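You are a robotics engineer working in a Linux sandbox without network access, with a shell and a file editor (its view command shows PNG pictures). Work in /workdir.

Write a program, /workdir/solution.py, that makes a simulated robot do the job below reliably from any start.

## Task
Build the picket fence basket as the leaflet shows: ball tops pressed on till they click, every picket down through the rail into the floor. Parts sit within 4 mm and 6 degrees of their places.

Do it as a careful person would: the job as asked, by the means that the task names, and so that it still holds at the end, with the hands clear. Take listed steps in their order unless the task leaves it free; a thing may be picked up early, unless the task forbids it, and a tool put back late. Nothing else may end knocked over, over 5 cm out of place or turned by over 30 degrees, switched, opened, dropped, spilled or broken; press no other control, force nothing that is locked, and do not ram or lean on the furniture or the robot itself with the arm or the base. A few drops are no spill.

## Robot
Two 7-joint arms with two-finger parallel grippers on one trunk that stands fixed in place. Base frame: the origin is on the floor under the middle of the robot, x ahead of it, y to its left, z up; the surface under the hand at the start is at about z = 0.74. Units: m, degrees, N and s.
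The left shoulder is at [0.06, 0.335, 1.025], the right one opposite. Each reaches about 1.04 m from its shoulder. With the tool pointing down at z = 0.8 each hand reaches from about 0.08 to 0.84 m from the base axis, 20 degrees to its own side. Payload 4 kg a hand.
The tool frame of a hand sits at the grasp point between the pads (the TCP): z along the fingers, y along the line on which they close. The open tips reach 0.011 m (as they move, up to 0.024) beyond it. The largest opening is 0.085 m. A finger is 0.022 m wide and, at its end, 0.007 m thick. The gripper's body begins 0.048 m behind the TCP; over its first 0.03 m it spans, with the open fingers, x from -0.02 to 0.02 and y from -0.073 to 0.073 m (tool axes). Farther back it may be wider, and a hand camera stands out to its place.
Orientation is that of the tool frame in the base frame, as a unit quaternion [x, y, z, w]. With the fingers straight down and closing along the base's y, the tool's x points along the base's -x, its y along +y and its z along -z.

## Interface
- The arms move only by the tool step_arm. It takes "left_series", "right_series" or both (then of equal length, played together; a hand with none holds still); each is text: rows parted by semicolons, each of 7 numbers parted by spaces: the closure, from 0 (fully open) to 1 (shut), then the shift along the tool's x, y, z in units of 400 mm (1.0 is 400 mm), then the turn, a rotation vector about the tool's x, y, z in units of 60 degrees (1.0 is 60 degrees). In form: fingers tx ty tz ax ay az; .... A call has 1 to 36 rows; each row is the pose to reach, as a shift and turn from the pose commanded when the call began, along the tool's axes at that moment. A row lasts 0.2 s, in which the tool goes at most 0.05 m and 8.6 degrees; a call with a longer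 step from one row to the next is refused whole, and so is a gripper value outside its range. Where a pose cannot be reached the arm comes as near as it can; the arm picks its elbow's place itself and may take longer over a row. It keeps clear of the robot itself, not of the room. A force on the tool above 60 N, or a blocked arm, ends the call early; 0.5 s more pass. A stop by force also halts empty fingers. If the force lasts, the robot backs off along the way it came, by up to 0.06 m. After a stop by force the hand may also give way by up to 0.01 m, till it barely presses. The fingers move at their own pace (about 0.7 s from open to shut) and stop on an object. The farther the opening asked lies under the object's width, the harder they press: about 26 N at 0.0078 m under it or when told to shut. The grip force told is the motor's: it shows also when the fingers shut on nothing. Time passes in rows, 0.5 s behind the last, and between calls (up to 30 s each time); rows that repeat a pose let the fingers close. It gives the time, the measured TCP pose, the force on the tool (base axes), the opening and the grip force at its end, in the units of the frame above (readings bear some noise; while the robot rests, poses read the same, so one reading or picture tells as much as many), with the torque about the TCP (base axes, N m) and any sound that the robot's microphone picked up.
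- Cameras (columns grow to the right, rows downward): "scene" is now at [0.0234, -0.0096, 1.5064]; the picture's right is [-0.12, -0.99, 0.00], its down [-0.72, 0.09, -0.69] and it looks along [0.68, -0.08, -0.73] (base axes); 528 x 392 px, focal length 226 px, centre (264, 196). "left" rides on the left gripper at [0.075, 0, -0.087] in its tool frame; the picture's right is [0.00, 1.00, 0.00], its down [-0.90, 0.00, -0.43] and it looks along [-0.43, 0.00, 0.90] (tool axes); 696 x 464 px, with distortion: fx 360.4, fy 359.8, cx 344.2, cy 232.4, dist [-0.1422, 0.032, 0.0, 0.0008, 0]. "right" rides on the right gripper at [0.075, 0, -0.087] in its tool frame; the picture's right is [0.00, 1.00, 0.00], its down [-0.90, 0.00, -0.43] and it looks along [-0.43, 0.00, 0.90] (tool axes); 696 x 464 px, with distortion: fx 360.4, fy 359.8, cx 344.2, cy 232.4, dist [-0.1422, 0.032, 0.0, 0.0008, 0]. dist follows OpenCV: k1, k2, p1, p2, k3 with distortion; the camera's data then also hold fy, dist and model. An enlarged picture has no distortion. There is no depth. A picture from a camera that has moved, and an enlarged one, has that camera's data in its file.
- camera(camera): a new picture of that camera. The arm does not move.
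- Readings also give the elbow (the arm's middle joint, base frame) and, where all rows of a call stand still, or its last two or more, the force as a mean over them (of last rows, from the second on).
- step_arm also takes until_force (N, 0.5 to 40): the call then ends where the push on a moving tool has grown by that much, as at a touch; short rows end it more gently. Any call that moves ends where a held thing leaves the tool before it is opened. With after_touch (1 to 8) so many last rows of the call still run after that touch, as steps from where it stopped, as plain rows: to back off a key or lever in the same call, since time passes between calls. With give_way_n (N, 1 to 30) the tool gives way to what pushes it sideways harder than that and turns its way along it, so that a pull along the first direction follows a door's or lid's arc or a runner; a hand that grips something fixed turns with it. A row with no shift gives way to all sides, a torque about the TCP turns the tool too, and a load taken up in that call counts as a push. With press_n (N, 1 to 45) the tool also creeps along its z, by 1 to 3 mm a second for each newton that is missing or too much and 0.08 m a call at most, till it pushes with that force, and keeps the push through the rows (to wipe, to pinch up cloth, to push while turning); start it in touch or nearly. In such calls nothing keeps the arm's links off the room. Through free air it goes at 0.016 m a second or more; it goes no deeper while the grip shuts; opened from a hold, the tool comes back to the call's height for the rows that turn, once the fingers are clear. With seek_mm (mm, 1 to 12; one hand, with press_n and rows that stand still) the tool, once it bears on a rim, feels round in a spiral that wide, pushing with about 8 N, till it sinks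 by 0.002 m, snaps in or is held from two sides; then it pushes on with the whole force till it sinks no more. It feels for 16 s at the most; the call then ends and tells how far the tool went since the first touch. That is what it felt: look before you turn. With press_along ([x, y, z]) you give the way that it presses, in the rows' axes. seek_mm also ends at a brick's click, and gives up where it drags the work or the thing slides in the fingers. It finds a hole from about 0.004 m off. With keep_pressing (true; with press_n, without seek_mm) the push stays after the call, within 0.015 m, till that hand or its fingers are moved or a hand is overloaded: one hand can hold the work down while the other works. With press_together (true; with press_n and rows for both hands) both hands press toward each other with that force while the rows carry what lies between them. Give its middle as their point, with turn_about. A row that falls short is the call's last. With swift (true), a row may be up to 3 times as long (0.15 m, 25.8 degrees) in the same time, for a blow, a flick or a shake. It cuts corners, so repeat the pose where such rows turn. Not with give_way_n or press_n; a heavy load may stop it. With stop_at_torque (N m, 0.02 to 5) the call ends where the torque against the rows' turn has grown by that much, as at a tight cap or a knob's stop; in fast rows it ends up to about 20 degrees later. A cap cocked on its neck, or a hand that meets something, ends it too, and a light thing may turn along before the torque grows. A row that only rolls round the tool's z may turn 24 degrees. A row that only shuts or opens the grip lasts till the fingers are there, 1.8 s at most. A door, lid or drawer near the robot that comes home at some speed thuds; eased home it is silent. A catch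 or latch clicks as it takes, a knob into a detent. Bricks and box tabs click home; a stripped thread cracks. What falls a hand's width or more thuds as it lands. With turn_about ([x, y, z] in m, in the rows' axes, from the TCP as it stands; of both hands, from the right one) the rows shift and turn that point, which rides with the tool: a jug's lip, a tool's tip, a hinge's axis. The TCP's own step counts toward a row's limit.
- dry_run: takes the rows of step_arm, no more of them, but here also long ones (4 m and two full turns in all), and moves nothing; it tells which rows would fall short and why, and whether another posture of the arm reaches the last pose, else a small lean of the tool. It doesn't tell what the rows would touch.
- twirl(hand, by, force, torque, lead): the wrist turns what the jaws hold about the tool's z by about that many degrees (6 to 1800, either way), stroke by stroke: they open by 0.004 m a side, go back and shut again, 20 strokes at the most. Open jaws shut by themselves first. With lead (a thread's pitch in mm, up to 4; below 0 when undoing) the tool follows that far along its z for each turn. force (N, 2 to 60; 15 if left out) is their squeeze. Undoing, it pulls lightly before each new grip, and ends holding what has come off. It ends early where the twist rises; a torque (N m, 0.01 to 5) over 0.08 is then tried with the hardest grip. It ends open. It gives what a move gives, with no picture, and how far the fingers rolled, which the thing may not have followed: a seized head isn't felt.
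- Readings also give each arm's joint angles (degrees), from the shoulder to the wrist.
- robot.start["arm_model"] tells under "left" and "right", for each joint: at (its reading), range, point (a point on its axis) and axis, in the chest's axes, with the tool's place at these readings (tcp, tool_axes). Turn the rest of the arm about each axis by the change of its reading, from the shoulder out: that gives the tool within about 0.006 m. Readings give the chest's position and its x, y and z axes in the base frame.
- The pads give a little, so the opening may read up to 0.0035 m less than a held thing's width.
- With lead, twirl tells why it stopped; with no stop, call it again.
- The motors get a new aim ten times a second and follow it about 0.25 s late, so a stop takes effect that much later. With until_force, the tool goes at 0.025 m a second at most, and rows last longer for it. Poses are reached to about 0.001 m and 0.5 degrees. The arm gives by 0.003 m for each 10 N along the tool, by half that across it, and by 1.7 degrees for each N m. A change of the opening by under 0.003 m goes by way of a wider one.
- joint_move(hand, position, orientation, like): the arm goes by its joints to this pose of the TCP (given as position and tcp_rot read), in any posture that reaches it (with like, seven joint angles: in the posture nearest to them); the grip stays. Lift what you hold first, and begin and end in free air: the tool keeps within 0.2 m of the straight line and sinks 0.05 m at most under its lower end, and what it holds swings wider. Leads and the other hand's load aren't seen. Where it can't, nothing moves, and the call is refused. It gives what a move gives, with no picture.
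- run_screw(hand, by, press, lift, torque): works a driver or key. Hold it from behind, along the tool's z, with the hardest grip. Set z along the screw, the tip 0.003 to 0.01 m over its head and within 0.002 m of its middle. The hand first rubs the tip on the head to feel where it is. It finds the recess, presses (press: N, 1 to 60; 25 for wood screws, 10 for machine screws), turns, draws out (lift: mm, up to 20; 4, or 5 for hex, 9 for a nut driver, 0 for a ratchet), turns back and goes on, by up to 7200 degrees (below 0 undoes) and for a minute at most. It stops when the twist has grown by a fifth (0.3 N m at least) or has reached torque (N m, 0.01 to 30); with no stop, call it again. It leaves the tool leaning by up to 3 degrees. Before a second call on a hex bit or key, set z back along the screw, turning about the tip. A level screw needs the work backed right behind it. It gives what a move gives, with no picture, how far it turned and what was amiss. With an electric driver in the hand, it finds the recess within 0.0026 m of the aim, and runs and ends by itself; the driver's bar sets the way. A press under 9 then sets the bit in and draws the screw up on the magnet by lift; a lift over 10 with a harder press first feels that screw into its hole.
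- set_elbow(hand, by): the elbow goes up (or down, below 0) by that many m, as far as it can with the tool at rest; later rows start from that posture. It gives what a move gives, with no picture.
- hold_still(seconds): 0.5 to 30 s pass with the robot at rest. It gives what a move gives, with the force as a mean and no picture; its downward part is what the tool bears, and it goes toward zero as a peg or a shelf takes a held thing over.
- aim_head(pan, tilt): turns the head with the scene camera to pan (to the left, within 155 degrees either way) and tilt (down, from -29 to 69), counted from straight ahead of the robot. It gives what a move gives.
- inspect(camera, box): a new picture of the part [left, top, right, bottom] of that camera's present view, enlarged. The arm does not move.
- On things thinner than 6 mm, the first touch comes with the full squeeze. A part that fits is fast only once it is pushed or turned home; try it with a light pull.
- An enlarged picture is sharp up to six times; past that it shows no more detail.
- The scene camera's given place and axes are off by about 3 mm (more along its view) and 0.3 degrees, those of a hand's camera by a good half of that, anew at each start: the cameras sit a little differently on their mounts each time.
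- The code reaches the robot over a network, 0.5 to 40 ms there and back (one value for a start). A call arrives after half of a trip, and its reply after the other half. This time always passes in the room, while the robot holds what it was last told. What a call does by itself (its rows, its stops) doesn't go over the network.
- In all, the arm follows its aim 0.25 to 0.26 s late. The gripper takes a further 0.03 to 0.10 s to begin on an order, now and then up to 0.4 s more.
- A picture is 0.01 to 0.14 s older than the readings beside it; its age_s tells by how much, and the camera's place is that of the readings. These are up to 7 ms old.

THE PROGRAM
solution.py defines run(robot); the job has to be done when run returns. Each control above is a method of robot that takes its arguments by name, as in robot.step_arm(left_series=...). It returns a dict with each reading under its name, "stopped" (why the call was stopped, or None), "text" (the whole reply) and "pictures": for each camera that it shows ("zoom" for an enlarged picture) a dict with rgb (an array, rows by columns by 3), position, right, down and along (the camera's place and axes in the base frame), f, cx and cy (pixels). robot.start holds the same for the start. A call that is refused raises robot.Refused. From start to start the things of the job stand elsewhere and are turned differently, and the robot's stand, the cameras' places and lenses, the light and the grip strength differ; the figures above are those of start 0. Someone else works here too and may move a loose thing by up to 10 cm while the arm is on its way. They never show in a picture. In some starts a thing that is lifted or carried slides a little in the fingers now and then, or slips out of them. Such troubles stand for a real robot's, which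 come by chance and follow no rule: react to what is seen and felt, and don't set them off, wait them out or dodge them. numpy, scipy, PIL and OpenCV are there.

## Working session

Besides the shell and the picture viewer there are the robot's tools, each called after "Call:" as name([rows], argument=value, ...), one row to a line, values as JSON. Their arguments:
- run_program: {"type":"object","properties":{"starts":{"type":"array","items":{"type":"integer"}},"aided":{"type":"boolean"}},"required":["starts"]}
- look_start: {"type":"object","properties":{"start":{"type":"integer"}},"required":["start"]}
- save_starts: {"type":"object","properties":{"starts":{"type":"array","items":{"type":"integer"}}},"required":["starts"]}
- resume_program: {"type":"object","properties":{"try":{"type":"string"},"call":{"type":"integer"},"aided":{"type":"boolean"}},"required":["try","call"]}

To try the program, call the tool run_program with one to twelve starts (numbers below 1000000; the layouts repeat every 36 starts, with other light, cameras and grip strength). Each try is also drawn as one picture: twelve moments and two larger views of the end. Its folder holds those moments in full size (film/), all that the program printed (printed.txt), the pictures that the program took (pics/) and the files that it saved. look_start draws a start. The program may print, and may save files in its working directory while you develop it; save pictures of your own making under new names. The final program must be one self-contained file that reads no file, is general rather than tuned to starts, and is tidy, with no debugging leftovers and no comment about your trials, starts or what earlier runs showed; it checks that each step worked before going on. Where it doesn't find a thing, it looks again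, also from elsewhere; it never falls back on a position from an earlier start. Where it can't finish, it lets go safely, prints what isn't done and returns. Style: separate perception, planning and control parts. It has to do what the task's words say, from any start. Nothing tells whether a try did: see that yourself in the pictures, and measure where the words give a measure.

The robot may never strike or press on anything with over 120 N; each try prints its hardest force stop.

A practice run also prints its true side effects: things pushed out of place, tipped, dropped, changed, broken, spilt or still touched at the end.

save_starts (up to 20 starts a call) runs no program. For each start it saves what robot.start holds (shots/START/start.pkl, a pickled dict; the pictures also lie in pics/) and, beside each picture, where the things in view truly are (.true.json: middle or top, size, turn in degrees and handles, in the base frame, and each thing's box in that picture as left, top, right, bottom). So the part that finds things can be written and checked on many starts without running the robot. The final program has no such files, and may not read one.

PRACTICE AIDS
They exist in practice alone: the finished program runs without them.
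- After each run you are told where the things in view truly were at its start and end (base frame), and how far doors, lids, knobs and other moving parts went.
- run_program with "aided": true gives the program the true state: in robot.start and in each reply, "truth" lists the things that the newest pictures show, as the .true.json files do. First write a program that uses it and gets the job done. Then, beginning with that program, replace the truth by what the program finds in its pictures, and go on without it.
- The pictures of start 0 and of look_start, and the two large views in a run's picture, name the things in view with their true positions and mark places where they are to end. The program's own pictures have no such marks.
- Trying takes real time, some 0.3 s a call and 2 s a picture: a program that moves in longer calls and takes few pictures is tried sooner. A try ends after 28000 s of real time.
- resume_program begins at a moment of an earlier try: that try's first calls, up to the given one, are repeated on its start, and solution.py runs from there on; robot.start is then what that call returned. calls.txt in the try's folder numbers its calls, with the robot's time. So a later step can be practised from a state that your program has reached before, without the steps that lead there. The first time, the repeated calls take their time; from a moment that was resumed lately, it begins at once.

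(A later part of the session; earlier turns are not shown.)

View /workdir/dev/ends_027.png

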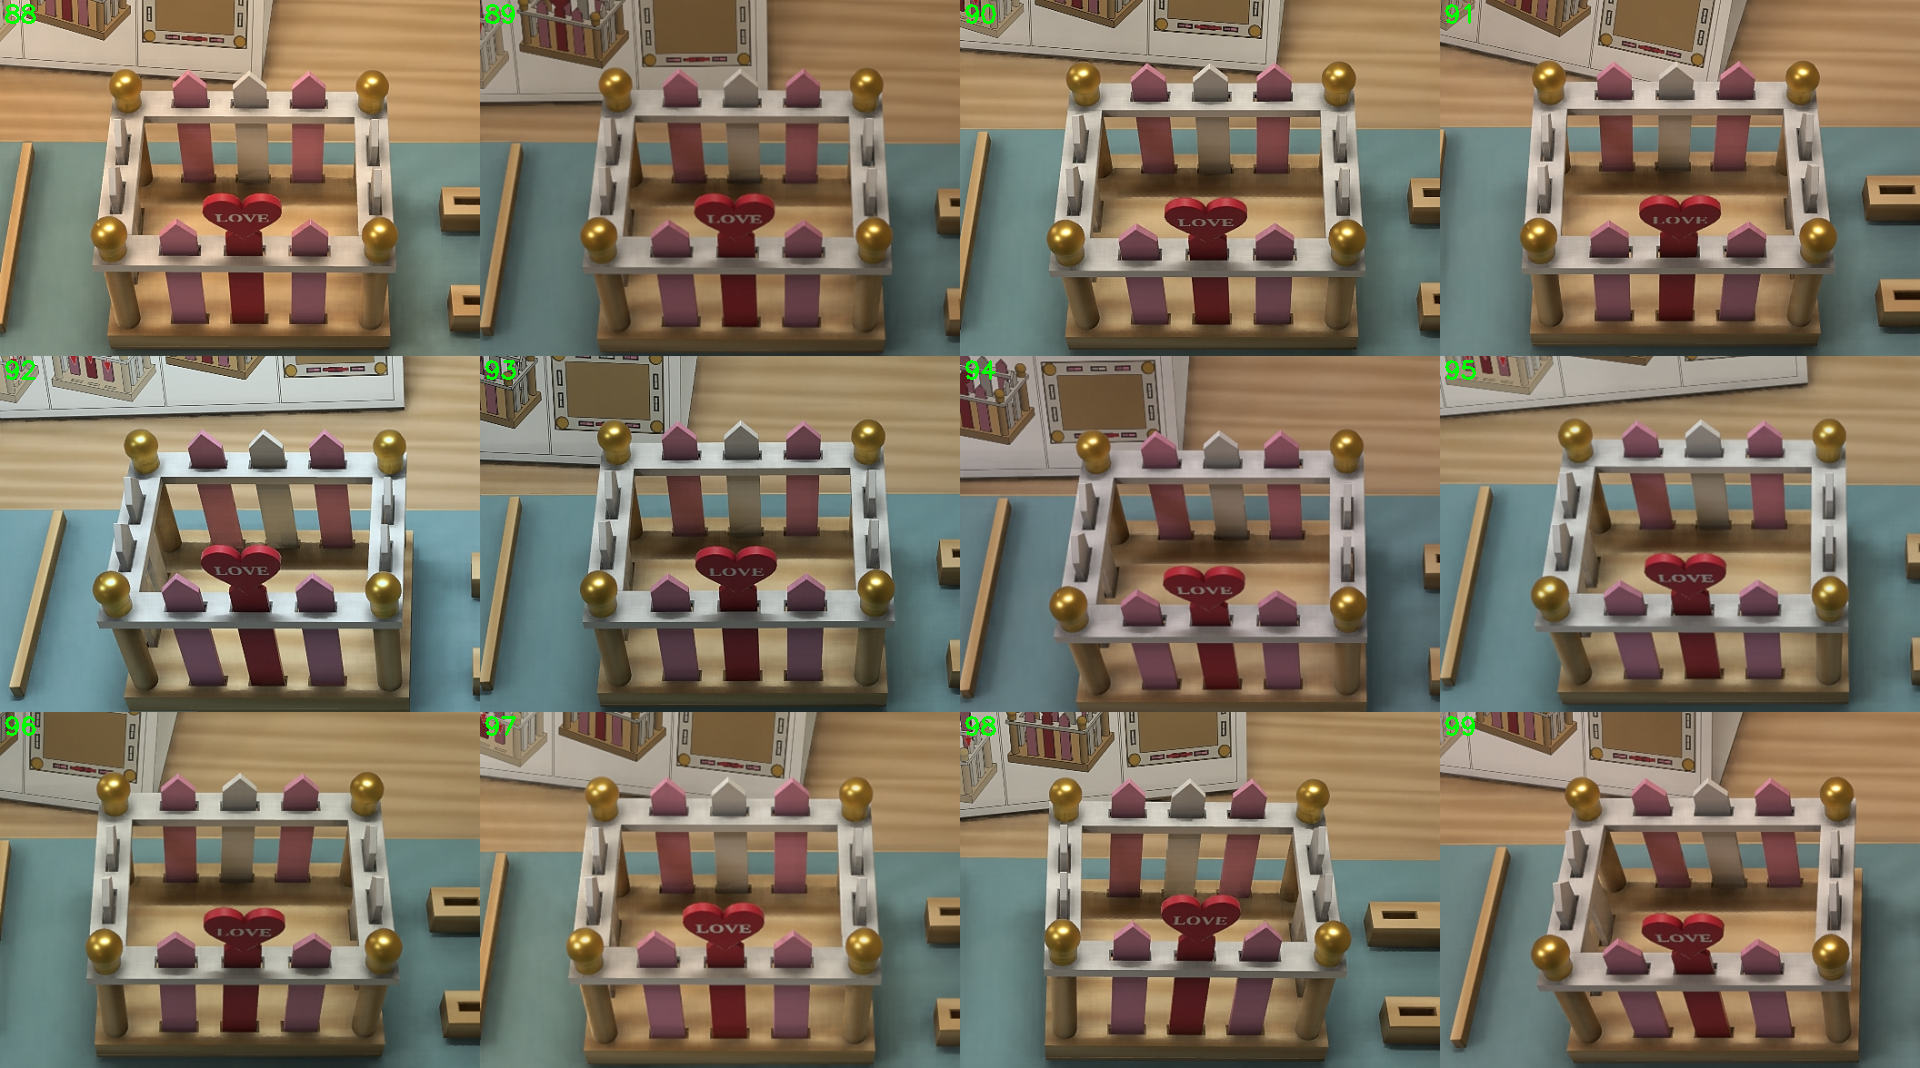

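```bash
cd /workdir && sed -n 1,545p solution.py
```

```text
"""Builds the picket fence basket in the leaflet's order: posts, rail, ball tops, pickets.

Parts of this file:
  kit and geometry   the shapes of the kit and small pose helpers
  perception         finds the tray and the parts in pictures
  planning           reach, collisions, grasps and paths
  control            moves the hands and takes the pictures
  job                the leaflet's steps, each with its check

Lengths are in metres and angles in degrees. A pose is a 4 x 4 matrix in the base frame.
"""
import itertools
from collections import defaultdict
from contextlib import suppress
from dataclasses import dataclass, replace
from functools import cache, cached_property, partial

import cv2
import numpy as np
from scipy import ndimage
from scipy.optimize import least_squares
from scipy.spatial import ConvexHull, KDTree
from scipy.spatial.transform import Rotation


class Setback(Exception):
    """A step did not go as planned; the job may look again and retry it."""


# ----------------------------------------------------------------------------------------------
# Geometry
# ----------------------------------------------------------------------------------------------

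EX, EY, EZ = np.eye(3)


def unit(v):
    v = np.asarray(v, float)
    return v / np.maximum(np.linalg.norm(v, axis=-1, keepdims=True), 1e-12)


def shift(x, y=None, z=None):
    pose = np.eye(4)
    pose[:3, 3] = x if y is None else (x, y, z)
    return pose


def turn(rotation_vector):
    pose = np.eye(4)
    pose[:3, :3] = cv2.Rodrigues(np.radians(np.asarray(rotation_vector, float)))[0]
    return pose


def inverse(pose):
    return np.linalg.inv(pose)


def origin(pose):
    return pose[..., :3, 3]


def axis(pose, i):
    return pose[..., :3, i]


def carry(pose, points):
    """Points given in the frame of a pose, in the frame that the pose is given in."""
    return np.asarray(points, float) @ pose[:3, :3].T + pose[:3, 3]


def turn_of(pose):
    return Rotation.from_matrix(pose[:3, :3]).as_rotvec(degrees=True)


def yaw_of(pose):
    return np.degrees(np.arctan2(pose[1, 0], pose[0, 0]))


def tilt_of(pose):
    return np.degrees(np.arccos(np.clip(pose[2, 2], -1, 1)))


def heading_of(pose):
    """The direction in which a pose's z leans."""
    return np.degrees(np.arctan2(pose[1, 2], pose[0, 2]))


def tipped(point, heading, tilt):
    return shift(point) @ turn(heading * EZ) @ turn(tilt * EY)


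def gap(a, b):
    """Distance and angle between two poses."""
    return np.linalg.norm(origin(a) - origin(b)), np.linalg.norm(turn_of(inverse(a) @ b))


def is_near(a, b, distance, angle):
    return np.all(np.less(gap(a, b), (distance, angle)))


def swing(a, b):
    """Rotation vector of the shortest turn from direction a to direction b."""
    normal = np.cross(a, b)
    return unit(normal) * np.degrees(np.arctan2(np.linalg.norm(normal), np.dot(a, b)))


def nudge(pose, step):
    """The pose shifted by step[:3] and turned by step[3:], both in its own axes."""
    return pose @ shift(step[:3]) @ turn(step[3:])


def raised(pose, height):
    return shift(0, 0, height) @ pose


def wrap(angle):
    return (angle + 180) % 360 - 180


# ----------------------------------------------------------------------------------------------
# The kit. Its frame lies in the middle of the basket floor's top face, x toward the back.
# A part's frame lies in the middle of its foot; that of a ball top in the middle of its ball.
# ----------------------------------------------------------------------------------------------

MAT_Z, TABLE_Z = -0.020, -0.032
TABLE_HEIGHT, BENCH_HALF = 0.740, 0.650
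MAT_X, MAT_Y, TEAL_HALF = (-0.200, 0.120), (-0.378, 0.378), (0.1565, 0.3765)
FLOOR_HALF, RAIL_HALF, RAIL_WINDOW = (0.078, 0.102), (0.076, 0.100), (0.052, 0.076)
RAIL_THICKNESS, RAIL_SEAT = 0.008, 0.082
HOLES = [(0.064, -0.088), (0.064, 0.088), (-0.064, -0.088), (-0.064, 0.088)]
FLOOR_HOLE_RADIUS, RAIL_HOLE_RADIUS, SLOT_HALF = 0.0072, 0.0066, (0.0043, 0.0138)

POST_SEAT, PICKET_SEAT, BALL_SEAT = -0.015, -0.016, 0.109
BALL_RADIUS, COLLAR_RADIUS, BALL_LYING_TILT = 0.012, 0.0095, 81.6
BALL_RESTS = {0: 0.019, BALL_LYING_TILT: 0.012, 116.6: 0.0116, 149: 0.0115, 180: 0.011}  # tilt: height of its middle
LEAFLET_HALF, LEAFLET_HEIGHT, LEAFLET_LEAN = 0.210, 0.297, 30


@dataclass(frozen=True)
class Shape:
    """A part as convex pieces, each given by its half width at some heights. No thickness means round."""
    name: str
    pieces: tuple
    thickness: float = 0.0

    @property
    def profile(self):
        return sum(self.pieces, ())

    @property
    def foot(self):
        return self.profile[0][0]

    @property
    def top(self):
        return self.profile[-1][0]

    @property
    def middle(self):
        return (self.foot + self.top) / 2 * EZ

    def half_width(self, heights):
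        return np.interp(heights, *np.transpose(self.profile), 0, 0)

    def contains(self, points):
        x, y, z = np.moveaxis(points, -1, 0)
        if self.thickness:
            return (np.abs(y) < self.half_width(z)) & (np.abs(x) < self.thickness / 2)
        return np.hypot(x, y) < self.half_width(z)


POST = Shape("post", (((0, 0.005), (0.001, 0.006), (0.015, 0.006)), ((0.015, 0.009), (0.097, 0.009)),
                      ((0.097, 0.005), (0.114, 0.005), (0.116, 0.003))))
BALL = Shape("ball top", (((-0.019, COLLAR_RADIUS), (-0.007, COLLAR_RADIUS)),
                          ((-0.007, COLLAR_RADIUS), (-0.002, BALL_RADIUS), (0.002, BALL_RADIUS),
                           (0.008, 0.009), (0.011, 0.004))))
PICKET = Shape("picket", (((0, 0.012), (0.127, 0.012), (0.140, 0.0005)),), 0.005)
HEART = Shape("heart picket", (((0, 0.012), (0.128, 0.012), (0.133, 0.008)),
                               ((0.133, 0.008), (0.143, 0.019), (0.150, 0.024), (0.156, 0.0255),
                                (0.162, 0.023), (0.166, 0.018), (0.168, 0.012))), 0.0055)
RAIL = Shape("rail", (((0, RAIL_HALF[1]), (RAIL_THICKNESS, RAIL_HALF[1])),), 2 * RAIL_HALF[0])

# The leaflet's steps 5 and 6: colour, place and turn of each picket.
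PICKET_PLACES = [
    ("white", 0.021, 0.088, 90), ("white", -0.021, 0.088, 90), ("white", 0.064, 0.0, 0),
    ("white", 0.021, -0.088, 90), ("white", -0.021, -0.088, 90),
    ("pink", 0.064, 0.043, 0), ("pink", 0.064, -0.043, 0),
    ("pink", -0.064, 0.043, 0), ("pink", -0.064, -0.043, 0), ("red", -0.064, 0.0, 0),
]

# The tray's own holders: their sockets, and their blocks as (x from, x to, y from, y to, top).
POST_SOCKETS = [(-0.140, 0.169 + 0.054 * i, -0.017) for i in range(4)]
PICKET_SOCKETS = [(x, -0.170 - 0.055 * i, MAT_Z)
                  for x, count in ((-0.140, 3), (-0.050, 3), (0.040, 4)) for i in range(count)]
RAIL_REST = (0.020, 0.250, -0.006)
TRAY_BLOCKS = [
    (-0.155, -0.125, 0.146, 0.354, 0.004), (-0.153, -0.127, -0.303, -0.147, 0.003),
    (-0.063, -0.037, -0.303, -0.147, 0.003), (0.027, 0.053, -0.358, -0.147, 0.003),
    (-0.065, 0.105, 0.183, 0.189, -0.006), (-0.065, 0.105, 0.311, 0.317, -0.006),
]
FLOOR_BLOCK = (-FLOOR_HALF[0], FLOOR_HALF[0], -FLOOR_HALF[1], FLOOR_HALF[1], 0.0)


@dataclass
class Site:
    """The poses of the kit's tray, of the basket's floor that lies loose on it, and of the standing leaflet."""
    kit: np.ndarray = None
    floor: np.ndarray = None
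    leaflet: np.ndarray = None

    @property
    def blocks(self):
        return [(self.kit, block) for block in TRAY_BLOCKS] + [(self.floor, FLOOR_BLOCK)]


# ----------------------------------------------------------------------------------------------
# Perception
# ----------------------------------------------------------------------------------------------

class View:
    """A picture with its camera's pose, corrected for the camera's seat, colour cast and offset."""

    FAR = 9.0

    def __init__(self, picture, seat=np.zeros(6), gain=1.0, offset=0.0):
        self.rgb = (np.asarray(picture["rgb"]) * gain).astype(np.float32)
        self.log = np.log(self.rgb + 8)
        self.told = shift(np.asarray(picture["position"]) - offset)
        axes = np.column_stack([picture[name] for name in ("right", "down", "along")])
        self.told[:3, :3] = Rotation.from_matrix(axes).as_matrix()
        self.pose = nudge(self.told, seat)
        self.focal = np.array([picture["f"], picture.get("fy", picture["f"])])
        self.centre = np.array([picture["cx"], picture["cy"]]) - 0.5
        self.lens = np.asarray(picture.get("dist", np.zeros(5)), float)
        self.size = np.array(self.rgb.shape[1::-1])
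        self.depth = np.full(self.rgb.shape[:2], self.FAR, np.float32)

    @property
    def eye(self):
        return origin(self.pose)

    def project(self, points, pose=None):
        local = carry(inverse(self.pose if pose is None else pose), points)
        depth = np.maximum(local[..., 2], 1e-3)
        x, y = local[..., 0] / depth, local[..., 1] / depth
        k1, k2, p1, p2, k3 = self.lens
        r2 = np.minimum(x * x + y * y, 4)
        k = 1 + r2 * (k1 + r2 * (k2 + r2 * k3))
        bent = [x * k + 2 * p1 * x * y + p2 * (r2 + 2 * x * x),
                y * k + 2 * p2 * x * y + p1 * (r2 + 2 * y * y)]
        return np.stack(bent, -1) * self.focal + self.centre

    def rays(self, pixels):
        flat = (np.asarray(pixels, float) - self.centre) / self.focal
        if flat.size:
            flat = cv2.undistortPoints(flat.reshape(-1, 1, 2), np.eye(3), self.lens).reshape(flat.shape)
        return unit(np.concatenate([flat, np.ones_like(flat[..., :1])], -1)) @ self.pose[:3, :3].T

    def on_level(self, pixels, z):
        rays = self.rays(pixels)
        return self.eye + rays * (z - self.eye[2]) / np.minimum(rays[..., 2:], -1e-3)

    def pixel_size(self, points):
        return np.maximum((points - self.eye) @ axis(self.pose, 2), 1e-3) / self.focal[0]

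    def inside(self, pixels, border=1):
        return np.all((pixels >= border) & (pixels <= self.size - 1 - border), -1)

    def sample(self, image, pixels):
        flat = np.clip(pixels, -1e4, 1e4).astype(np.float32).reshape(-1, pixels.shape[-2], 2)
        values = cv2.remap(image, flat, None, cv2.INTER_LINEAR, borderMode=cv2.BORDER_REPLICATE)
        return values.reshape(pixels.shape[:-1] + image.shape[2:])

    def colours(self, points):
        """Logarithms of red, green and blue at these points."""
        return self.sample(self.log, self.project(points))

    def ahead(self, points):
        """Those of the points that lie well in front of the camera."""
        ways = points - self.eye
        return points[ways @ axis(self.pose, 2) > 0.01 + 0.5 * np.linalg.norm(ways, axis=1)]

    def screened_by(self, cloud, spacing=0.004):
        """Notes how far off the known things are, given as points on their surfaces."""
        cloud, self.depth[:] = self.ahead(cloud), self.FAR
        pixels, distances = self.project(cloud), np.linalg.norm(cloud - self.eye, axis=1)
        radii = np.minimum(0.6 * spacing / self.pixel_size(cloud) + 0.5, 90).astype(int)
        shown = np.flatnonzero(self.inside(pixels, -radii[:, None]))
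        for i in shown[np.argsort(-distances[shown])]:
            cv2.circle(self.depth, np.rint(pixels[i]).astype(int), radii[i], distances[i], -1)
        return self

    def blank_out(self, points):
        """Marks all that lies within these points' outline as hidden."""
        points = self.ahead(points)
        if len(points):
            hull = cv2.convexHull(self.project(points).astype(np.int32))
            cv2.polylines(cv2.fillConvexPoly(self.depth, hull, 0), [hull], True, 0, 12)

    def shows(self, points, pixels):
        distances = np.linalg.norm(points - self.eye, axis=-1)
        return self.inside(pixels) & (self.sample(self.depth, pixels) > distances - 0.004)


def warmth(log_colours):
    """High on wood, low on the teal mat."""
    return log_colours[..., 0] - log_colours[..., 2]


def redness(log_colours):
    return log_colours[..., 0] - log_colours[..., 1]


def plane_grid(xs, ys, z):
    x, y = np.meshgrid(xs, ys, indexing="ij")
    return np.stack([x, y, np.full_like(x, z)], -1)


# An outline is an array of edge samples, each a point, its tangent and its outward normal.

def edge_line(start, end, outward, spacing=0.004):
    start, end = np.array(start, float), np.array(end, float)
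    count = max(1, round(np.linalg.norm(end - start) / spacing))
    return np.array([[start + (end - start) * (i + 0.5) / count, unit(end - start), outward]
                     for i in range(count)])


def edge_rectangle(x, y, z, half, outward, spacing=0.004):
    centre, sides = np.array([x, y, z]), []
    for normal, along, a, b in ((EX, EY, *half), (EY, EX, *half[::-1])):
        for sign in (-1, 1):
            middle, reach = centre + sign * a * normal, (b - 0.0015) * along
            sides.append(edge_line(middle - reach, middle + reach, sign * outward * normal, spacing))
    return np.concatenate(sides)


def edge_circle(centre, radius, outward, first=EX, second=EY, count=12):
    angles = np.arange(count)[:, None] * 2 * np.pi / count
    radial = np.cos(angles) * first + np.sin(angles) * second
    tangent = np.cos(angles) * second - np.sin(angles) * first
    return np.stack([np.asarray(centre) + radius * radial, tangent, outward * radial], 1)


def carry_outline(pose, outline):
    moved = outline @ pose[:3, :3].T
    moved[:, 0] += origin(pose)
    return moved


def openings_outline(z, hole_radius):
    slots = [edge_rectangle(x, y, z, SLOT_HALF[::-1] if turned else SLOT_HALF, -1)
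             for _, x, y, turned in PICKET_PLACES]
    return np.concatenate(slots + [edge_circle((x, y, z), hole_radius, -1) for x, y in HOLES])


def skyline(outline, eye):
    """The part of a top face's rim whose side wall is hidden from the eye."""
    return outline[np.sum(outline[:, 2] * (eye - outline[:, 0]), 1) < 0]


def floor_outline(eye):
    rim = edge_rectangle(0, 0, 0, FLOOR_HALF, 1)
    return np.concatenate([openings_outline(0, FLOOR_HOLE_RADIUS), skyline(rim, eye)])


def mat_outline(_eye):
    return edge_rectangle(np.mean(MAT_X), 0, MAT_Z, TEAL_HALF, 1, 0.006)


def rail_outline(eye):
    rim = np.concatenate([edge_rectangle(0, 0, RAIL_THICKNESS, RAIL_HALF, 1),
                          edge_rectangle(0, 0, RAIL_THICKNESS, RAIL_WINDOW, -1)])
    return np.concatenate([openings_outline(RAIL_THICKNESS, RAIL_HOLE_RADIUS), skyline(rim, eye)])


@cache
def shape_edges(shape):
    """Samples on the edges of a part's pieces, each a point, its tangent and its two faces' normals."""
    samples = []
    for piece in shape.pieces:
        hull = ConvexHull(np.concatenate([
            [(i * shape.thickness / 2, j * width, z) for i in (-1, 1) for j in (-1, 1)] if shape.thickness
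            else edge_circle(z * EZ, width, 1, count=24)[:, 0] for z, width in piece]))
        for (face, corner), other in np.ndenumerate(hull.neighbors):
            normals = hull.equations[[face, other], :3]
            if other > face and normals[0] @ normals[1] < 0.999:
                start, end = hull.points[np.delete(hull.simplices[face], corner)]
                spacing = 0.004 if abs(start[2] - end[2]) > 0.03 else 0.0015
                samples += [[*sample[:2], *normals] for sample in edge_line(start, end, EZ, spacing)]
    return np.array(samples)


def silhouette(shape, eye):
    """The outline of a part as seen from this eye."""
    if shape is RAIL:
        return rail_outline(eye)
    points, tangents, first, second = np.moveaxis(shape_edges(shape), 1, 0)
    sight, outward = unit(eye - points), unit(first + second)
    rim = np.sum(sight * first, 1) * np.sum(sight * second, 1) < 0
    hidden = shape.contains(points + 0.0003 * outward + np.arange(0, 0.04, 0.002)[:, None, None] * sight).any(0)
    return np.stack([points, tangents, outward], 1)[rim & ~hidden]


def darker_outside(slopes):
    return -slopes[..., 0]


def any_change(slopes):
    grey = slopes.mean(-1, keepdims=True)
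    return np.sqrt(grey[..., 0] ** 2 + 6 * np.sum((slopes - grey) ** 2, -1))


class EdgeMatch:
    """The picture's edges that lie within some reach of an outline's samples."""

    def __init__(self, view, pose, outline, reach, contrast, camera=None):
        placed = carry_outline(pose, outline)
        points = placed[:, 0]
        pixels = view.project(points, camera)
        tangent = unit(view.project(points + 1e-4 * placed[:, 1], camera) - pixels)
        outward = view.project(points + 1e-4 * placed[:, 2], camera) - pixels
        normal = tangent[:, ::-1] * (1, -1)
        normal *= np.sign(np.sum(normal * outward, 1))[:, None]
        scale = view.pixel_size(points)
        count = int(np.clip(2 * reach / np.median(scale), 4, 160)) + 4
        steps = np.arange(-count, count + 1) / 2
        track = pixels[:, None] + steps[:, None] * normal[:, None]
        profile = np.mean([view.sample(view.rgb, track + side * tangent[:, None])
                           for side in (-2, -1, 0, 1, 2)], 0)
        slopes = ndimage.gaussian_filter1d(profile, 1.6, axis=1, order=1)
        strength = contrast(slopes / (profile.mean(1, keepdims=True) + 15))[:, 3:-3]
        best = np.argmax(strength[:, 1:-1], 1) + 1
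        before, peak, after = (strength[np.arange(len(best)), best + i] for i in (-1, 0, 1))
        offset = steps[3:-3][best] + 0.25 * (after - before) / np.maximum(2 * peak - before - after, 1e-6)
        self.shown = view.inside(track[:, 0]) & view.inside(track[:, -1]) & view.shows(points, pixels)
        keep = self.shown & (peak > 0.008) & (peak >= np.maximum(before, after))
        self.view, self.points, self.scale, self.strength = view, outline[keep, 0], scale[keep], peak[keep]
        self.normal, self.edges = normal[keep], (pixels + offset[:, None] * normal)[keep]

    def misses(self, pose, camera=None):
        """How far each sample lies off its edge."""
        pixels = self.view.project(carry(pose, self.points), camera)
        return np.sum((pixels - self.edges) * self.normal, 1) * self.scale


def tempered(misses, scale):
    """Residuals whose squares grow only slowly for samples that caught a wrong edge."""
    return np.sign(misses) * np.sqrt(np.log1p((misses / scale) ** 2))


def fit_outline(views, pose, outline_for, freedom, reaches, contrast=darker_outside):
    """Refines a pose on picture edges. Gives the pose and the share of its outline that was seen.

    freedom: the expected error along and about each of the pose's own axes; 0 holds it fixed.
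    """
    freedom, start = np.array(freedom, float), pose
    free = np.diag(freedom)[:, freedom > 0]
    state = np.zeros(free.shape[1])
    for reach in reaches:
        matches = [EdgeMatch(view, pose, outline_for(carry(inverse(pose), view.eye)), reach, contrast)
                   for view in views]

        def residuals(trial):
            misses = np.concatenate([match.misses(nudge(start, free @ trial)) for match in matches])
            return np.concatenate([tempered(misses, reach / 4), trial])

        state = least_squares(residuals, state, method="lm", max_nfev=200).x
        pose = nudge(start, free @ state)
    hits = sum(np.sum(np.abs(match.misses(pose)) < np.maximum(0.0005, match.scale)) for match in matches)
    return pose, hits / max(sum(match.shown.sum() for match in matches), 20)


def calibrate(views_by_camera, kit):
    """Fits the kit's pose and each camera's seat to views of the floor from several sides."""
    names = list(views_by_camera)
    kit_freedom = np.array([0.02, 0.02, 0.0001, 0, 0, 3])
    seat_freedom = np.array([0.0015] * 3 + [0.15] * 3) / 4

    def unpack(state):
        seats = {name: state[6 * i + 6:6 * i + 12] * seat_freedom * (2 if name == "scene" else 1)
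                 for i, name in enumerate(names)}
        return nudge(kit, state[:6] * kit_freedom), seats

    matches = []
    for name in names:
        for view in views_by_camera[name]:
            seen, share = fit_outline([view], kit, floor_outline, [0.02, 0.02, 0.005, 0.3, 0.3, 3],
                                      (0.008, 0.004, 0.002, 0.001))
            if share > 0.4:
                outline = floor_outline(carry(inverse(seen), view.eye))
                matches.append((name, EdgeMatch(view, seen, outline, 0.0008, darker_outside)))
    if len(matches) < 3:
        raise Setback("the basket's floor doesn't show clearly")

    def residuals(state, scale):
        pose, seats = unpack(state)
        misses = [match.misses(pose, nudge(match.view.told, seats[name])) for name, match in matches]
        return np.concatenate([tempered(miss, scale) for miss in misses] + [state * 0.0003 / scale])

    state = np.zeros(6 + 6 * len(names))
    for scale in (0.004, 0.0003):
        state = least_squares(residuals, state, args=(scale,), method="lm").x
    return unpack(state)


def find_floor(view, last):
    """The pose of the basket's floor, searched from its last one outward; None if it doesn't show there."""
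    for x, y, yaw in sorted(itertools.product(range(-3, 4), repeat=3), key=np.linalg.norm):
        floor, share = fit_outline([view], last @ shift(0.009 * x, 0.009 * y, 0) @ turn(6 * yaw * EZ), floor_outline,
                                   [0.01, 0.01, 0, 0, 0, 3], (0.008, 0.004, 0.002, 0.001))
        if share > 0.5:
            return floor
    return None


def find_kit(view):
    """The kit's rough pose from an overview: the teal mat with its wooden floor and blocks."""
    cell, z = 0.005, TABLE_HEIGHT - TABLE_Z
    xs, ys = np.arange(0.0, 1.1, cell), np.arange(-0.9, 0.9, cell)
    plan = warmth(view.colours(plane_grid(xs, ys, z - 0.008))).astype(np.float32)
    around = plane_grid(np.arange(-70, 56) * cell, np.arange(-90, 91) * cell, 0)
    best = (0.4, None)
    for yaw in range(-24, 25, 2):
        x, y, _ = np.moveaxis(carry(turn(-yaw * EZ), around), -1, 0)

        def within(x0, x1, y0, y1, margin=0.0):
            return (x > x0 - margin) & (x < x1 + margin) & (y > y0 - margin) & (y < y1 + margin)

        wood = ~within(*MAT_X, *MAT_Y)
        for block in (*TRAY_BLOCKS, FLOOR_BLOCK):
            wood |= within(*block[:4])
        known = within(*MAT_X, *MAT_Y, 0.03) & ~within(-0.13, 0.2, -0.42, -0.14)
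        scores = cv2.matchTemplate(plan, wood.astype(np.float32), cv2.TM_CCOEFF_NORMED,
                                   mask=known.astype(np.float32))
        scores = np.where(np.abs(scores) <= 1, scores, 0)
        i, j = np.unravel_index(np.argmax(scores), scores.shape)
        if scores[i, j] > best[0]:
            best = scores[i, j], shift(xs[i + 70], ys[j + 90], z) @ turn(yaw * EZ)
    if best[1] is None:
        return None
    return fit_outline([view], best[1], floor_outline, [0.01, 0.01, 0, 0, 0, 1], (0.008, 0.006))[0]


def colour_gain(view, kit):
    """The factors that give the basket's floor the colour of pine in even light."""
```

```bash
cd /workdir && grep -n -i "truth\|open(\|pickle\|trial\|start [0-9]\|debug\|TODO\|earlier\|sleep\|print(" solution.py; cat src/60_control.py src/65_scout.py
```

```text
463:        def residuals(trial):
464:            misses = np.concatenate([match.misses(nudge(start, free @ trial)) for match in matches])
465:            return np.concatenate([tempered(misses, reach / 4), trial])
665:            state = least_squares(lambda trial: np.r_[tempered(misses(trial), scale), trial], state, method="lm",
2744:                print(f"Setback: {setback}.")
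2756:            print(f"Not done: the {place}.")
# ----------------------------------------------------------------------------------------------
# Control
# ----------------------------------------------------------------------------------------------

ANY_YAW = [(yaw, 0) for yaw in range(0, 360, 30)]
FREE_HEIGHT = TABLE_HEIGHT + 0.28


class Camera:
    def __init__(self, robot, name, hand=None):
        self.robot, self.name, self.hand = robot, name, hand
        self.seat, self.gain, self.offset = np.zeros(6), np.ones(3), np.zeros(3)
        self.last = View(robot.start["pictures"][name])
        if hand:
            self.offset = self.last.eye - carry(hand.pose, CAMERA_PLACE)
            self.mount = inverse(hand.pose) @ self.last.told

    def develop(self, picture):
        return View(picture, self.seat, self.gain, self.offset)

    def picture(self):
        self.last = self.develop(self.robot.camera(camera=self.name)["pictures"][self.name])
        return self.last

    def zoom(self, points, margin):
        """An enlarged picture of these points and a margin round them."""
        pose = self.hand.pose @ self.mount if self.hand else self.last.told
        around = np.reshape(points, (-1, 1, 3)) + margin * np.concatenate([pose[:3, :2].T, -pose[:3, :2].T])
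        pixels, size = self.last.project(around.reshape(-1, 3), pose), self.last.size
        extent = size * np.clip(np.max(np.ptp(pixels, axis=0) / size), 1 / 6, 0.9)
        corner = np.clip((pixels.min(0) + pixels.max(0) - extent) / 2, 0, size - extent)
        box = [int(value) for value in (*corner, *(corner + extent))]
        return self.develop(self.robot.inspect(camera=self.name, box=box)["pictures"]["zoom"])


class Hand:
    """One arm with its gripper. aim is the pose last commanded, pose the one last measured.

    While it has a part in its fingers, hold is the part's pose in the tool frame.
    While it reaches under something or to the other hand, door is the pose from which it is free to rise.
    """

    def __init__(self, robot, side):
        self.robot, self.side = robot, side
        self.arm = Arm(side, robot.start["arm_model"][side], shift(robot.start["chest position"]))
        self.snaps = 0
        self.read(robot.start)
        self.aim, self.opening = self.pose, FULL_OPENING
        self.part = self.grasp = self.hold = self.door = None
        self.camera = Camera(robot, side, self)

    def read(self, reply):
        self.pose = shift(reply[f"{self.side}_position"])
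        self.pose[:3, :3] = Rotation.from_quat(reply[f"{self.side}_tcp_rot"]).as_matrix()
        self.width, self.force = reply[f"{self.side}_grip_width"], np.array(reply[f"{self.side}_ft_force"])
        self.joints = np.array(reply[f"{self.side}_joint angles"])
        self.stopped, self.report = reply["stopped"], reply["text"]
        self.snaps += any(line.startswith("heard") and ("snap" in line or "click" in line)
                          for line in self.report.splitlines())

    def order(self, control, **arguments):
        try:
            self.read(control(**arguments))
        except self.robot.Refused as refusal:
            raise Setback(f"the {self.side} arm refused a move: {refusal}") from refusal

    @property
    def body(self):
        """Points on what it holds and on the hand, from its present opening to the one asked, in the tool frame."""
        if self.part:
            return loaded_hand(self.grasp.opening, self.part.shape, self.hold)
        return np.concatenate([hand_points(round(width, 3)) for width in spread(self.opening, self.width, 0.045)])

    @property
    def holds_stick(self):
        """Whether it holds a post or a picket from the top end."""
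        return bool(self.part) and self.part.shape not in (BALL, RAIL) and self.grasp.grade == FITTING

    def note_slide(self, drop):
        self.hold = inverse(self.pose) @ raised(self.pose @ self.hold, -drop)

    def follow(self, path, **guards):
        """Goes along poses that lie a row apart. Tells whether it got to their end with no stop."""
        path = list(path)
        while path:
            start, rows = self.aim, []
            while path and len(rows) < 36 and gap(start, path[0])[1] < 160:
                end = path.pop(0)
                step = inverse(start) @ end
                rows.append([1 - self.opening / FULL_OPENING, *origin(step) / 0.4, *turn_of(step) / 60])
            series = "; ".join(" ".join(f"{value:.5f}" for value in row) for row in rows)
            self.order(self.robot.step_arm, **{f"{self.side}_series": series}, **guards)
            arrived = self.update_aim(start, end)
            self.check_grip()
            if not arrived:
                return False
        return True

    def update_aim(self, start, end):
        way, (distance, angle) = origin(end) - origin(start), gap(self.pose, end)
        hindered = "out of reach" in self.report or "leant on" in self.report
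        arrived = not (self.stopped or hindered or distance > 0.015 or angle > 4)
        if self.stopped and "row's line" in self.report:
            self.aim = shift(unit(way) * (unit(way) @ (origin(self.pose) - origin(start)))) @ start
        elif not arrived:
            self.aim = self.pose
        elif distance > 0.0018 + 0.008 * np.linalg.norm(way) and np.linalg.norm(self.force) < 2.5:
            self.aim = shift(origin(self.pose) - origin(end)) @ end
        else:
            self.aim = end
        return arrived

    def check_grip(self):
        if self.part and self.width < 0.0015:
            part, self.part = self.part, None
            part.put(self.pose @ self.hold, "lost")
            if "left the tool" not in self.report:
                self.rise(0.001)  # The robot's own stop for the loss ends the next move.
            raise Setback(f"the {part} slipped out of the fingers")

    def go(self, pose, step=ROW_SHIFT, settle=0, **guards):
        return self.follow(straight_path(self.aim, pose, step) + [pose] * settle, **guards)

    def feel(self, pose, step=0.004, force=5):
        """Goes straight to a pose unless it meets something. Tells whether it got there."""
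        return self.go(pose, step, until_force=force)

    def rise(self, height):
        self.go(raised(self.aim, height), 0.012)

    def withdraw(self):
        if self.door is not None:
            self.feel(self.door, 0.005)
        self.door = None

    def set_opening(self, opening):
        self.opening = opening
        self.follow([self.aim])

    def swing_to(self, pose, posture):
        """Goes to a pose in free air by the joints, ending in this posture. A wrist bent backward needs two moves."""
        halfway = (self.joints + posture) / 2
        for goal, like in [(self.arm.links(halfway)[0], halfway)] * bool(self.joints[5] < 0) + [(pose, posture)]:
            self.order(self.robot.joint_move, hand=self.side, position=origin(goal).tolist(), like=like.tolist(),
                       orientation=Rotation.from_matrix(goal[:3, :3]).as_quat().tolist())
            self.aim = self.pose if self.stopped else goal
            self.check_grip()


class Mover:
    """Takes the hands across the bench, one at a time, while the other rests at its side."""

    def __init__(self, robot, bench):
        self.bench, self.working = bench, []
        self.hands = {side: Hand(robot, side) for side in SIDES}
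        self.arms = [hand.arm for hand in self.hands.values()]

    def nearest_hand(self, point):
        lean = 0.06 * sum(hand.arm.sign for hand in self.working)
        return self.hands["left" if point[1] - origin(self.bench.kit)[1] / 2 + lean > 0 else "right"]

    def side_costs(self, point):
        """What it costs each hand to work here: for taking over, and for reaching across."""
        across = carry(inverse(self.bench.kit), point)[1]
        return {side: (hand not in self.working) + max(-SIDES[side] * across, 0) / 0.1
                for side, hand in self.hands.items()}

    def travel(self, hand, pose, alone=True):
        """Goes to a pose, or as low over it as the hand is free to move sideways."""
        hand.withdraw()
        if alone:
            self.park(but=hand)
        if hand not in self.working:
            self.working.append(hand)
        path = self.find_route(hand, self.bench.relief(hand.part), pose)
        if not hand.follow(path + path[-1:] * 2):
            raise Setback("an arm was stopped on its way")

    def find_route(self, hand, relief, pose):
        """A path that the arm can follow; for that it may first take another posture, here or at its rest."""
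        arm, body, rest = hand.arm, hand.body, hand.arm.rest
        for path in routes(arm, relief, hand.aim, pose, body):
            if arm.can_follow(hand.joints, path + straight_path(path[-1], raised(pose, -0.04))):
                return path
        hand.go(raised(hand.aim, max(relief.lift(hand.aim, body) + 0.04, 0)), 0.03)
        for start in (hand.aim, rest):
            for path in routes(arm, relief, start, pose, body):
                for posture in arm.postures_for(start, path + straight_path(path[-1], pose)):
                    if start is rest:
                        hand.go(raised(hand.aim, max(FREE_HEIGHT - carry(hand.aim, body)[:, 2].min(), 0)), 0.03)
                    if start is rest or all(map(arm.is_clear, np.linspace(hand.joints, posture, 6)[1:])):
                        hand.swing_to(start, posture)
                        return path
        raise Setback("no way leads to where the hand has to go")

    def park(self, but=None):
        for hand in sorted(self.working, key=lambda hand: hand.part is not None):
            if hand is not but:
                rest = hand.arm.rest
                self.travel(hand, rest, alone=False)
                if np.abs(hand.joints - hand.arm.joints(rest)).max() > 30:
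                    hand.swing_to(rest, hand.arm.joints(rest))
                self.working.remove(hand)

    def look(self, hand, target, distance, yaws=ANY_YAW, slant_cost=0.2, sight=-EZ, part=None):
        self.look_from(hand, viewpoints(self.bench.relief(), target, distance, yaws, sight, slant_cost), part)

    def look_from(self, hand, options, part):
        """Of pairs of a pose and its cost, goes to the easiest pose from which this part shows well."""
        relief = self.bench.relief(part)
        pose = easiest(hand.arm, hand.aim, [(pose, cost + hiding_cost(relief, part, pose)) for pose, cost in options])
        if pose is None:
            raise Setback("no hand can look there")
        hand.opening = FULL_OPENING
        self.travel(hand, pose)


# ----------------------------------------------------------------------------------------------
# The job
# ----------------------------------------------------------------------------------------------

class Scout:
    """Takes the cameras to where they see the things, and keeps the bench's record up to date."""

    def __init__(self, robot, bench, mover):
        self.robot, self.bench, self.mover = robot, bench, mover
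        self.head, self.surveyed = Camera(robot, "scene"), False

    def survey(self):
        bench = self.bench
        tray = find_kit(self.head.last)
        for hand in self.mover.hands.values():
            hand.arm.bench = shift(0.5, 0.1, 0.77) if tray is None else tray
            hand.go(raised(hand.aim, max(1.05 - origin(hand.aim)[2], 0)))
            hand.swing_to(hand.arm.rest, hand.arm.joints(hand.arm.rest))
        view, kit = self.find_tray()
        bench.kit = bench.floor = kit
        for arm in self.mover.arms:
            arm.bench = bench.kit
        self.head.gain = colour_gain(view, bench.kit)
        bench.leaflet = find_leaflet(view, bench.kit)
        bench.parts = [Part(HEART, bench.pose_of(place)) for place in holders(PICKET) + holders(POST)]
        self.calibrate()
        self.mover.park()
        bench.leaflet = find_leaflet(self.head.picture(), bench.kit)
        sockets = np.array([bench.pose_of(place) for place in holders(PICKET)])
        colours = picket_colours([self.head.zoom(origin(sockets) + 0.1 * EZ, 0.05)], sockets)
        bench.parts = (
            [Part(place.shape, bench.pose_of(place), place=place) for place in holders(POST) + holders(RAIL)]
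            + [Part(HEART if colour == "red" else PICKET, bench.pose_of(place), colour, place=place)
               for place, colour in zip(holders(PICKET), colours)]
            + [Part(BALL, sockets[4], state="lost") for _ in HOLES])
        self.surveyed = True

    def find_tray(self):
        for pan, tilt in ((0, 55), (20, 50), (-20, 50), (0, 40), (0, 66)):
            self.robot.aim_head(pan=pan, tilt=tilt)
            view = self.head.picture()
            kit = find_kit(view)
            if kit is not None:
                return view, kit
        raise Setback("the kit's tray is nowhere to be seen")

    def calibrate(self):
        bench = self.bench
        views = {"scene": [self.basket_view()]}
        for side, hand in self.mover.hands.items():
            views[side] = []
            for yaw in (180, 110, 40):
                self.mover.look(hand, origin(bench.kit), 0.29,
                                [(SIDES[side] * (yaw + off), abs(off) / 10) for off in range(-30, 31, 15)], 0.05)
                view = hand.camera.picture()
                if not views[side]:
                    bench.kit, _ = fit_outline([view], bench.kit, floor_outline, [0.02, 0.02, 0, 0, 0, 3],
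                                               (0.016, 0.008, 0.004, 0.002))
                    hand.camera.gain = colour_gain(view, bench.kit)
                views[side].append(view)
        kit, seats = calibrate(views, bench.kit)
        bench.kit = bench.floor = kit
        for camera in (self.head, *(hand.camera for hand in self.mover.hands.values())):
            camera.seat = seats[camera.name]
        log("kit", mm(origin(bench.kit)), yaw_of(bench.kit))

    def screened(self, view, *without):
        """The view with what the known things and the hands hide in it."""
        bench = self.bench
        clouds = [part.points for part in bench.standing(*without)] + [block_points(bench, 0.004)]
        clouds += [carry(hand.pose, hand_points(round(hand.width, 3))) for hand in self.mover.hands.values()]
        return view.screened_by(np.concatenate(clouds))

    def basket_view(self, heights=(0,)):
        self.mover.park()
        return self.head.zoom(carry(self.bench.floor, [(x, y, z) for x, y in HOLES for z in heights]), 0.03)

    def check_tray(self):
        """Measures the floor's place anew and, if it has moved, the tray's. Searches for them if they are gone."""
        bench, last = self.bench, self.bench.floor
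        floor = find_floor(self.screened(self.basket_view()), last)
        if floor is None:
            _, kit = self.find_tray()
            bench.move(kit, kit @ inverse(bench.kit) @ last)
            floor = find_floor(self.screened(self.basket_view()), bench.floor)
        if floor is None:
            raise Setback("the basket's floor is nowhere to be seen")
        log("TRAY", mm(origin(floor) - origin(bench.floor)), "%.2f" % (yaw_of(floor) - yaw_of(bench.floor)))
        if not is_near(floor, last, 0.0005, 0.25):
            views = [self.screened(view) for view in self.overviews()]
            fits = [fit_outline(views, guess, mat_outline, [0.01, 0.01, 0, 0, 0, 2],
                                (0.012, 0.008, 0.004, 0.002, 0.001), warmth)
                    for guess in (bench.kit, floor @ inverse(bench.floor) @ bench.kit)]
            kit, share = max(fits, key=lambda fit: fit[1])
            log("MAT", mm(origin(kit) - origin(bench.kit)), "%.2f %.2f" % (yaw_of(kit) - yaw_of(bench.kit), share))
            bench.move(bench.kit if share < 0.6 or is_near(kit, bench.kit, 0.0012, 0.2) else kit, floor)
        bench.shaken = False

    def overviews(self):
        self.mover.park()
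        return [self.head.zoom(carry(self.bench.kit, [(x, y + dy, 0) for x in (-0.3, 0.25) for dy in (-0.3, 0.3)]), 0)
                for y in (-0.25, 0.25)]

    def top_views(self, near):
        """Views down on the parts of the bench that the head sees badly, from the nearest on."""
        kit = self.bench.kit
        targets = carry(kit, [(x, y, MAT_Z) for x, y in (
            (-0.005, -0.25), (-0.095, -0.25), (0.09, -0.25), (-0.08, 0.26), (0.12, 0), (0, 0), (0.08, 0.3), (-0.15, 0),
            (0, 0.14), (0, -0.13))])
        yaws = [(yaw_of(kit) + yaw, 0 if yaw % 180 == 90 else 3) for yaw in range(0, 360, 45)]
        for target in sorted(targets, key=lambda target: np.linalg.norm(target - near)):
            hand = self.mover.nearest_hand(target)
            self.mover.look(hand, target, 0.35, yaws, 0)
            yield [hand.camera.picture()]

    def find_balls(self):
        bench = self.bench
        lost = [part for part in bench.parts if part.shape is BALL and part.state == "lost"]
        for views in itertools.chain([self.overviews()], self.top_views(lost[0].middle)):
            tried = []
            while lost and (place := self.likeliest_ball(views, tried)) is not None:
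                tried.append(place)
                if self.examine_ball(lost[-1], place):
                    lost.pop()
            if not lost:
                return
        for ball in lost:
            ball.state = "missing"

    def likeliest_ball(self, views, tried):
        """The best place, other than the tried ones, at which these views show an unknown ball top."""
        bench = self.bench
        relief, known = bench.relief(), [origin(part.pose) for part in bench.standing() if part.shape is BALL]
        spots = [(place[2] > origin(bench.kit)[2] + RAIL_SEAT, share < 0.5, -place[1], tuple(place))
                 for view in views for place, share in spot_balls(view, relief, known)
                 if all(np.linalg.norm(other - place) > 0.028 for other in tried)]
        return np.array(min(spots)[-1]) if spots else None

    def examine_ball(self, ball, place):
        """Measures a ball top near a place, from all round if it may have fallen. Tells whether one is there."""
        bench, hand = self.bench, self.mover.nearest_hand(place)
        ball.put(shift(place), "lost")
        self.mover.look(hand, place, 0.28, part=ball)
        views = [self.screened(hand.camera.zoom(place, 0.035))]
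        pose = measure_ball(views, place)
        if pose is not None:
            inward = np.sign(hand.arm.shoulder[1] - place[1]) * EY
            self.mover.look_from(hand, [(shift(bench.kit[:3, :3] @ way * 0.06) @ hand.aim, rank)
                                        for rank, way in enumerate((inward, -inward, -EX, EX))], ball)
            views.append(self.screened(hand.camera.zoom(origin(pose), 0.035)))
            pose = measure_ball(views, origin(pose))
        if pose is not None and (tilt_of(pose) > 5 or ball.attempts):
            ball.put(pose, "lost")
            views += self.views_round(ball, ball.middle, ball.points)
            pose = measure_ball(views, origin(pose))
        if pose is not None:
            pose = measure_ball(views, origin(bench.resting(pose)), height_known=True)
        log("spot", mm(carry(inverse(bench.kit), place)), None if pose is None else (mm(carry(inverse(bench.kit), origin(pose))), tilt_of(pose)))
        others = [other.pose for other in bench.standing() if other.shape is BALL]
        if pose is not None and all(gap(other, pose)[0] > 0.015 for other in others):
            bench.settle(ball, pose)
        return ball.state == "known"

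    def views_round(self, part, target, close_on=None):
        """Slanting views of a place from the head and from a hand, enlarged if there are points to close in on."""
        self.mover.park()
        close, hand = close_on is not None, self.mover.nearest_hand(target)
        views = [self.screened(self.head.zoom(close_on, 0.02) if close else self.head.zoom(target, 0.2), part)]
        for azimuth in (60, 180, 300):
            sight = axis(turn(azimuth * EZ) @ turn(152 * EY), 2)
            self.mover.look(hand, target, 0.34, sight=sight, part=part if close else None)
            views.append(self.screened(hand.camera.zoom(close_on, 0.02) if close else hand.camera.picture(), part))
        return views

    def find_part(self, part):
        """Searches for a post, a picket or the rail, from where it was last known outward."""
        bench = self.bench
        regions = carry(bench.kit, [(x, y, 0.02) for x in (-0.13, 0.07) for y in (-0.28, 0, 0.28)])
        last, tried = part.middle * (1, 1, 0) + regions[0] * EZ, []
        guesses = [part.pose] + [bench.pose_of(place) for place in holders(part.shape) + bench.open_places()
                                 if place.shape is part.shape and bench.has_room_for(part, bench.pose_of(place))]

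        def sightings():
            doubtful = []
            for target in [last] + sorted(regions, key=lambda region: np.linalg.norm(region - last)):
                fits = self.search_round(part, target, guesses)
                yield from [pose for vote, pose in fits if vote > 0.22][:3]
                doubtful += fits
            yield from [pose for _, pose in sorted(doubtful, key=lambda fit: -fit[0])][:12]

        for pose in sightings():
            ends = ends_of(part.shape, pose)
            if all(np.abs(ends - other).max() > 0.004 for other in tried):
                tried.append(ends)
                if self.examine_part(part, pose):
                    return
        part.state = "missing"

    def search_round(self, part, target, guesses):
        """Poses that a lost part may have round a place, best first, each with its vote."""
        bench, views = self.bench, self.views_round(part, target)
        for view in views if bench.leaflet is not None else ():
            view.blank_out(carry(bench.leaflet, leaflet_points(0.02)))
        relief = bench.relief(part)
        clues = [Clues(view, known_outline(relief, view.eye), part.paint) for view in views]
        fits = search_part(clues, part.shape, relief, guesses)
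        log("SEARCH", part, [("%.2f" % vote, *mm(carry(inverse(bench.kit) @ pose, part.shape.middle)).astype(int).tolist(), round(tilt_of(pose))) for vote, pose in fits[:3]])
        return [(vote, pose) for vote, pose in fits if vote > 0.1 and bench.has_room_for(part, pose)]

    def examine_part(self, part, pose):
        """Measures a post, a picket or the rail at about this pose. Tells whether it is there."""
        part.put(pose, "unsure")
        views = self.views_round(part, part.middle, part.points)
        pose, share = measure_part(views, part.shape, pose)
        painted = painted_share(views, part.shape, pose, part.paint)
        log("EXAMINE", part, mm(carry(inverse(self.bench.kit) @ pose, part.shape.middle)), "tilt %.1f slant %.2f share %.2f paint %.2f" % (tilt_of(pose), pose[2, 1], share, painted))
        if share > 0.55 and painted > 0.65 and self.bench.has_room_for(part, pose):
            self.bench.settle(part, pose)
        else:
            part.state = "lost"
        return part.state == "known"

    def refresh(self):
        """Measures what may have moved, and searches for what is lost."""
        if not self.surveyed:
            self.survey()
        if self.bench.shaken:
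            self.check_tray()
        for part in self.bench.parts:
            if part.state == "unsure" and part.shape is BALL:
                self.examine_ball(part, origin(part.pose))
            elif part.state == "unsure":
                self.examine_part(part, part.pose)
        for part in self.bench.parts:
            if part.state == "lost":
                self.find_balls() if part.shape is BALL else self.find_part(part)

    def check_rail(self, hand, rail):
        """Makes sure that the rail lies level on the posts' shoulders."""
        self.mover.look(hand, rail.middle, 0.27)
        pose, share = fit_outline([self.screened(hand.camera.picture(), rail)], rail.pose, rail_outline,
                                  [0.003, 0.003, 0.01, 5, 5, 2], (0.005, 0.003, 0.002, 0.001))
        proud = carry(pose, [(x, y, 0) for x, y in HOLES])[:, 2] - origin(rail.pose)[2]
        log("RAILCHECK", mm(proud), mm(origin(pose) - origin(rail.pose)), share)
        if share < 0.5 or proud.max() > 0.005:
            rail.doubt()
            raise Setback("the rail is not down on the posts")

    def review(self):
        """Looks the basket over, and doubts each fitted part that doesn't show in its place."""
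        view = self.basket_view((0, 0.14))
        for part in [part for part in self.bench.parts if part.fitted and part.shape is not POST]:
            if not shows_part(self.screened(view, part), part.shape, part.pose, part.paint):
                log("REVIEW doubts", part)
                part.doubt()
        self.refresh()

    def check_hold(self, hand):
        """Shows a held stick to the head, and records how it now sits in the fingers."""
        bench, part = self.bench, hand.part
        shown = bench.kit @ shift(-0.095, 0.2 * hand.arm.sign, 0.08)
        tool = easiest(hand.arm, hand.aim, [(shown @ turn(angle * EZ) @ inverse(hand.hold), 0) for angle in (0, 180)])
        if tool is not None:
            self.mover.travel(hand, tool)
        believed = hand.pose @ hand.hold
        view = self.screened(self.head.zoom(carry(believed, part.shape.middle), 0.11), part)
        clues = Clues(view, known_outline(bench.relief(part), view.eye), part.paint)
        pose, share = measure_held(clues, part.shape, hand.pose, hand.hold)
        log("HOLD", part, mm(origin(inverse(believed) @ pose)), turn_of(inverse(believed) @ pose), share)
        if share > 0.5 and not is_near(pose, believed, 0.003, 2):
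            hand.hold = inverse(hand.pose) @ pose
            hand.grasp = replace(hand.grasp, tool=inverse(hand.hold))

    def confirm(self, hand, part):
        """Looks at a part from the hand that is about to take it. Gives how far it is off its known place."""
        if part.failed_grasps or part.shape not in (BALL, RAIL):
            return 0 * EZ
        if part.shape is BALL:
            if hiding_cost(self.bench.relief(part), part, hand.pose) > 2.5:
                return 0 * EZ
            view = self.screened(hand.camera.zoom(origin(part.pose), 0.035), part)
            seen = measure_ball([view], origin(part.pose), height_known=True)
        else:
            seen, share = fit_outline([self.screened(hand.camera.picture(), part)], part.pose, rail_outline,
                                      [0.01, 0.01, 0, 0, 0, 2], (0.006, 0.003, 0.0015))
            log("rail share", share)
            seen = seen if share > 0.35 else None
        log("again", part, None if seen is None else (mm(origin(seen) - origin(part.pose)), tilt_of(seen)))
        if seen is None or np.linalg.norm(origin(seen) - origin(part.pose)) > 0.004:
            raise Setback(f"the {part} is no longer where it was")
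        return origin(seen) - origin(part.pose)
```

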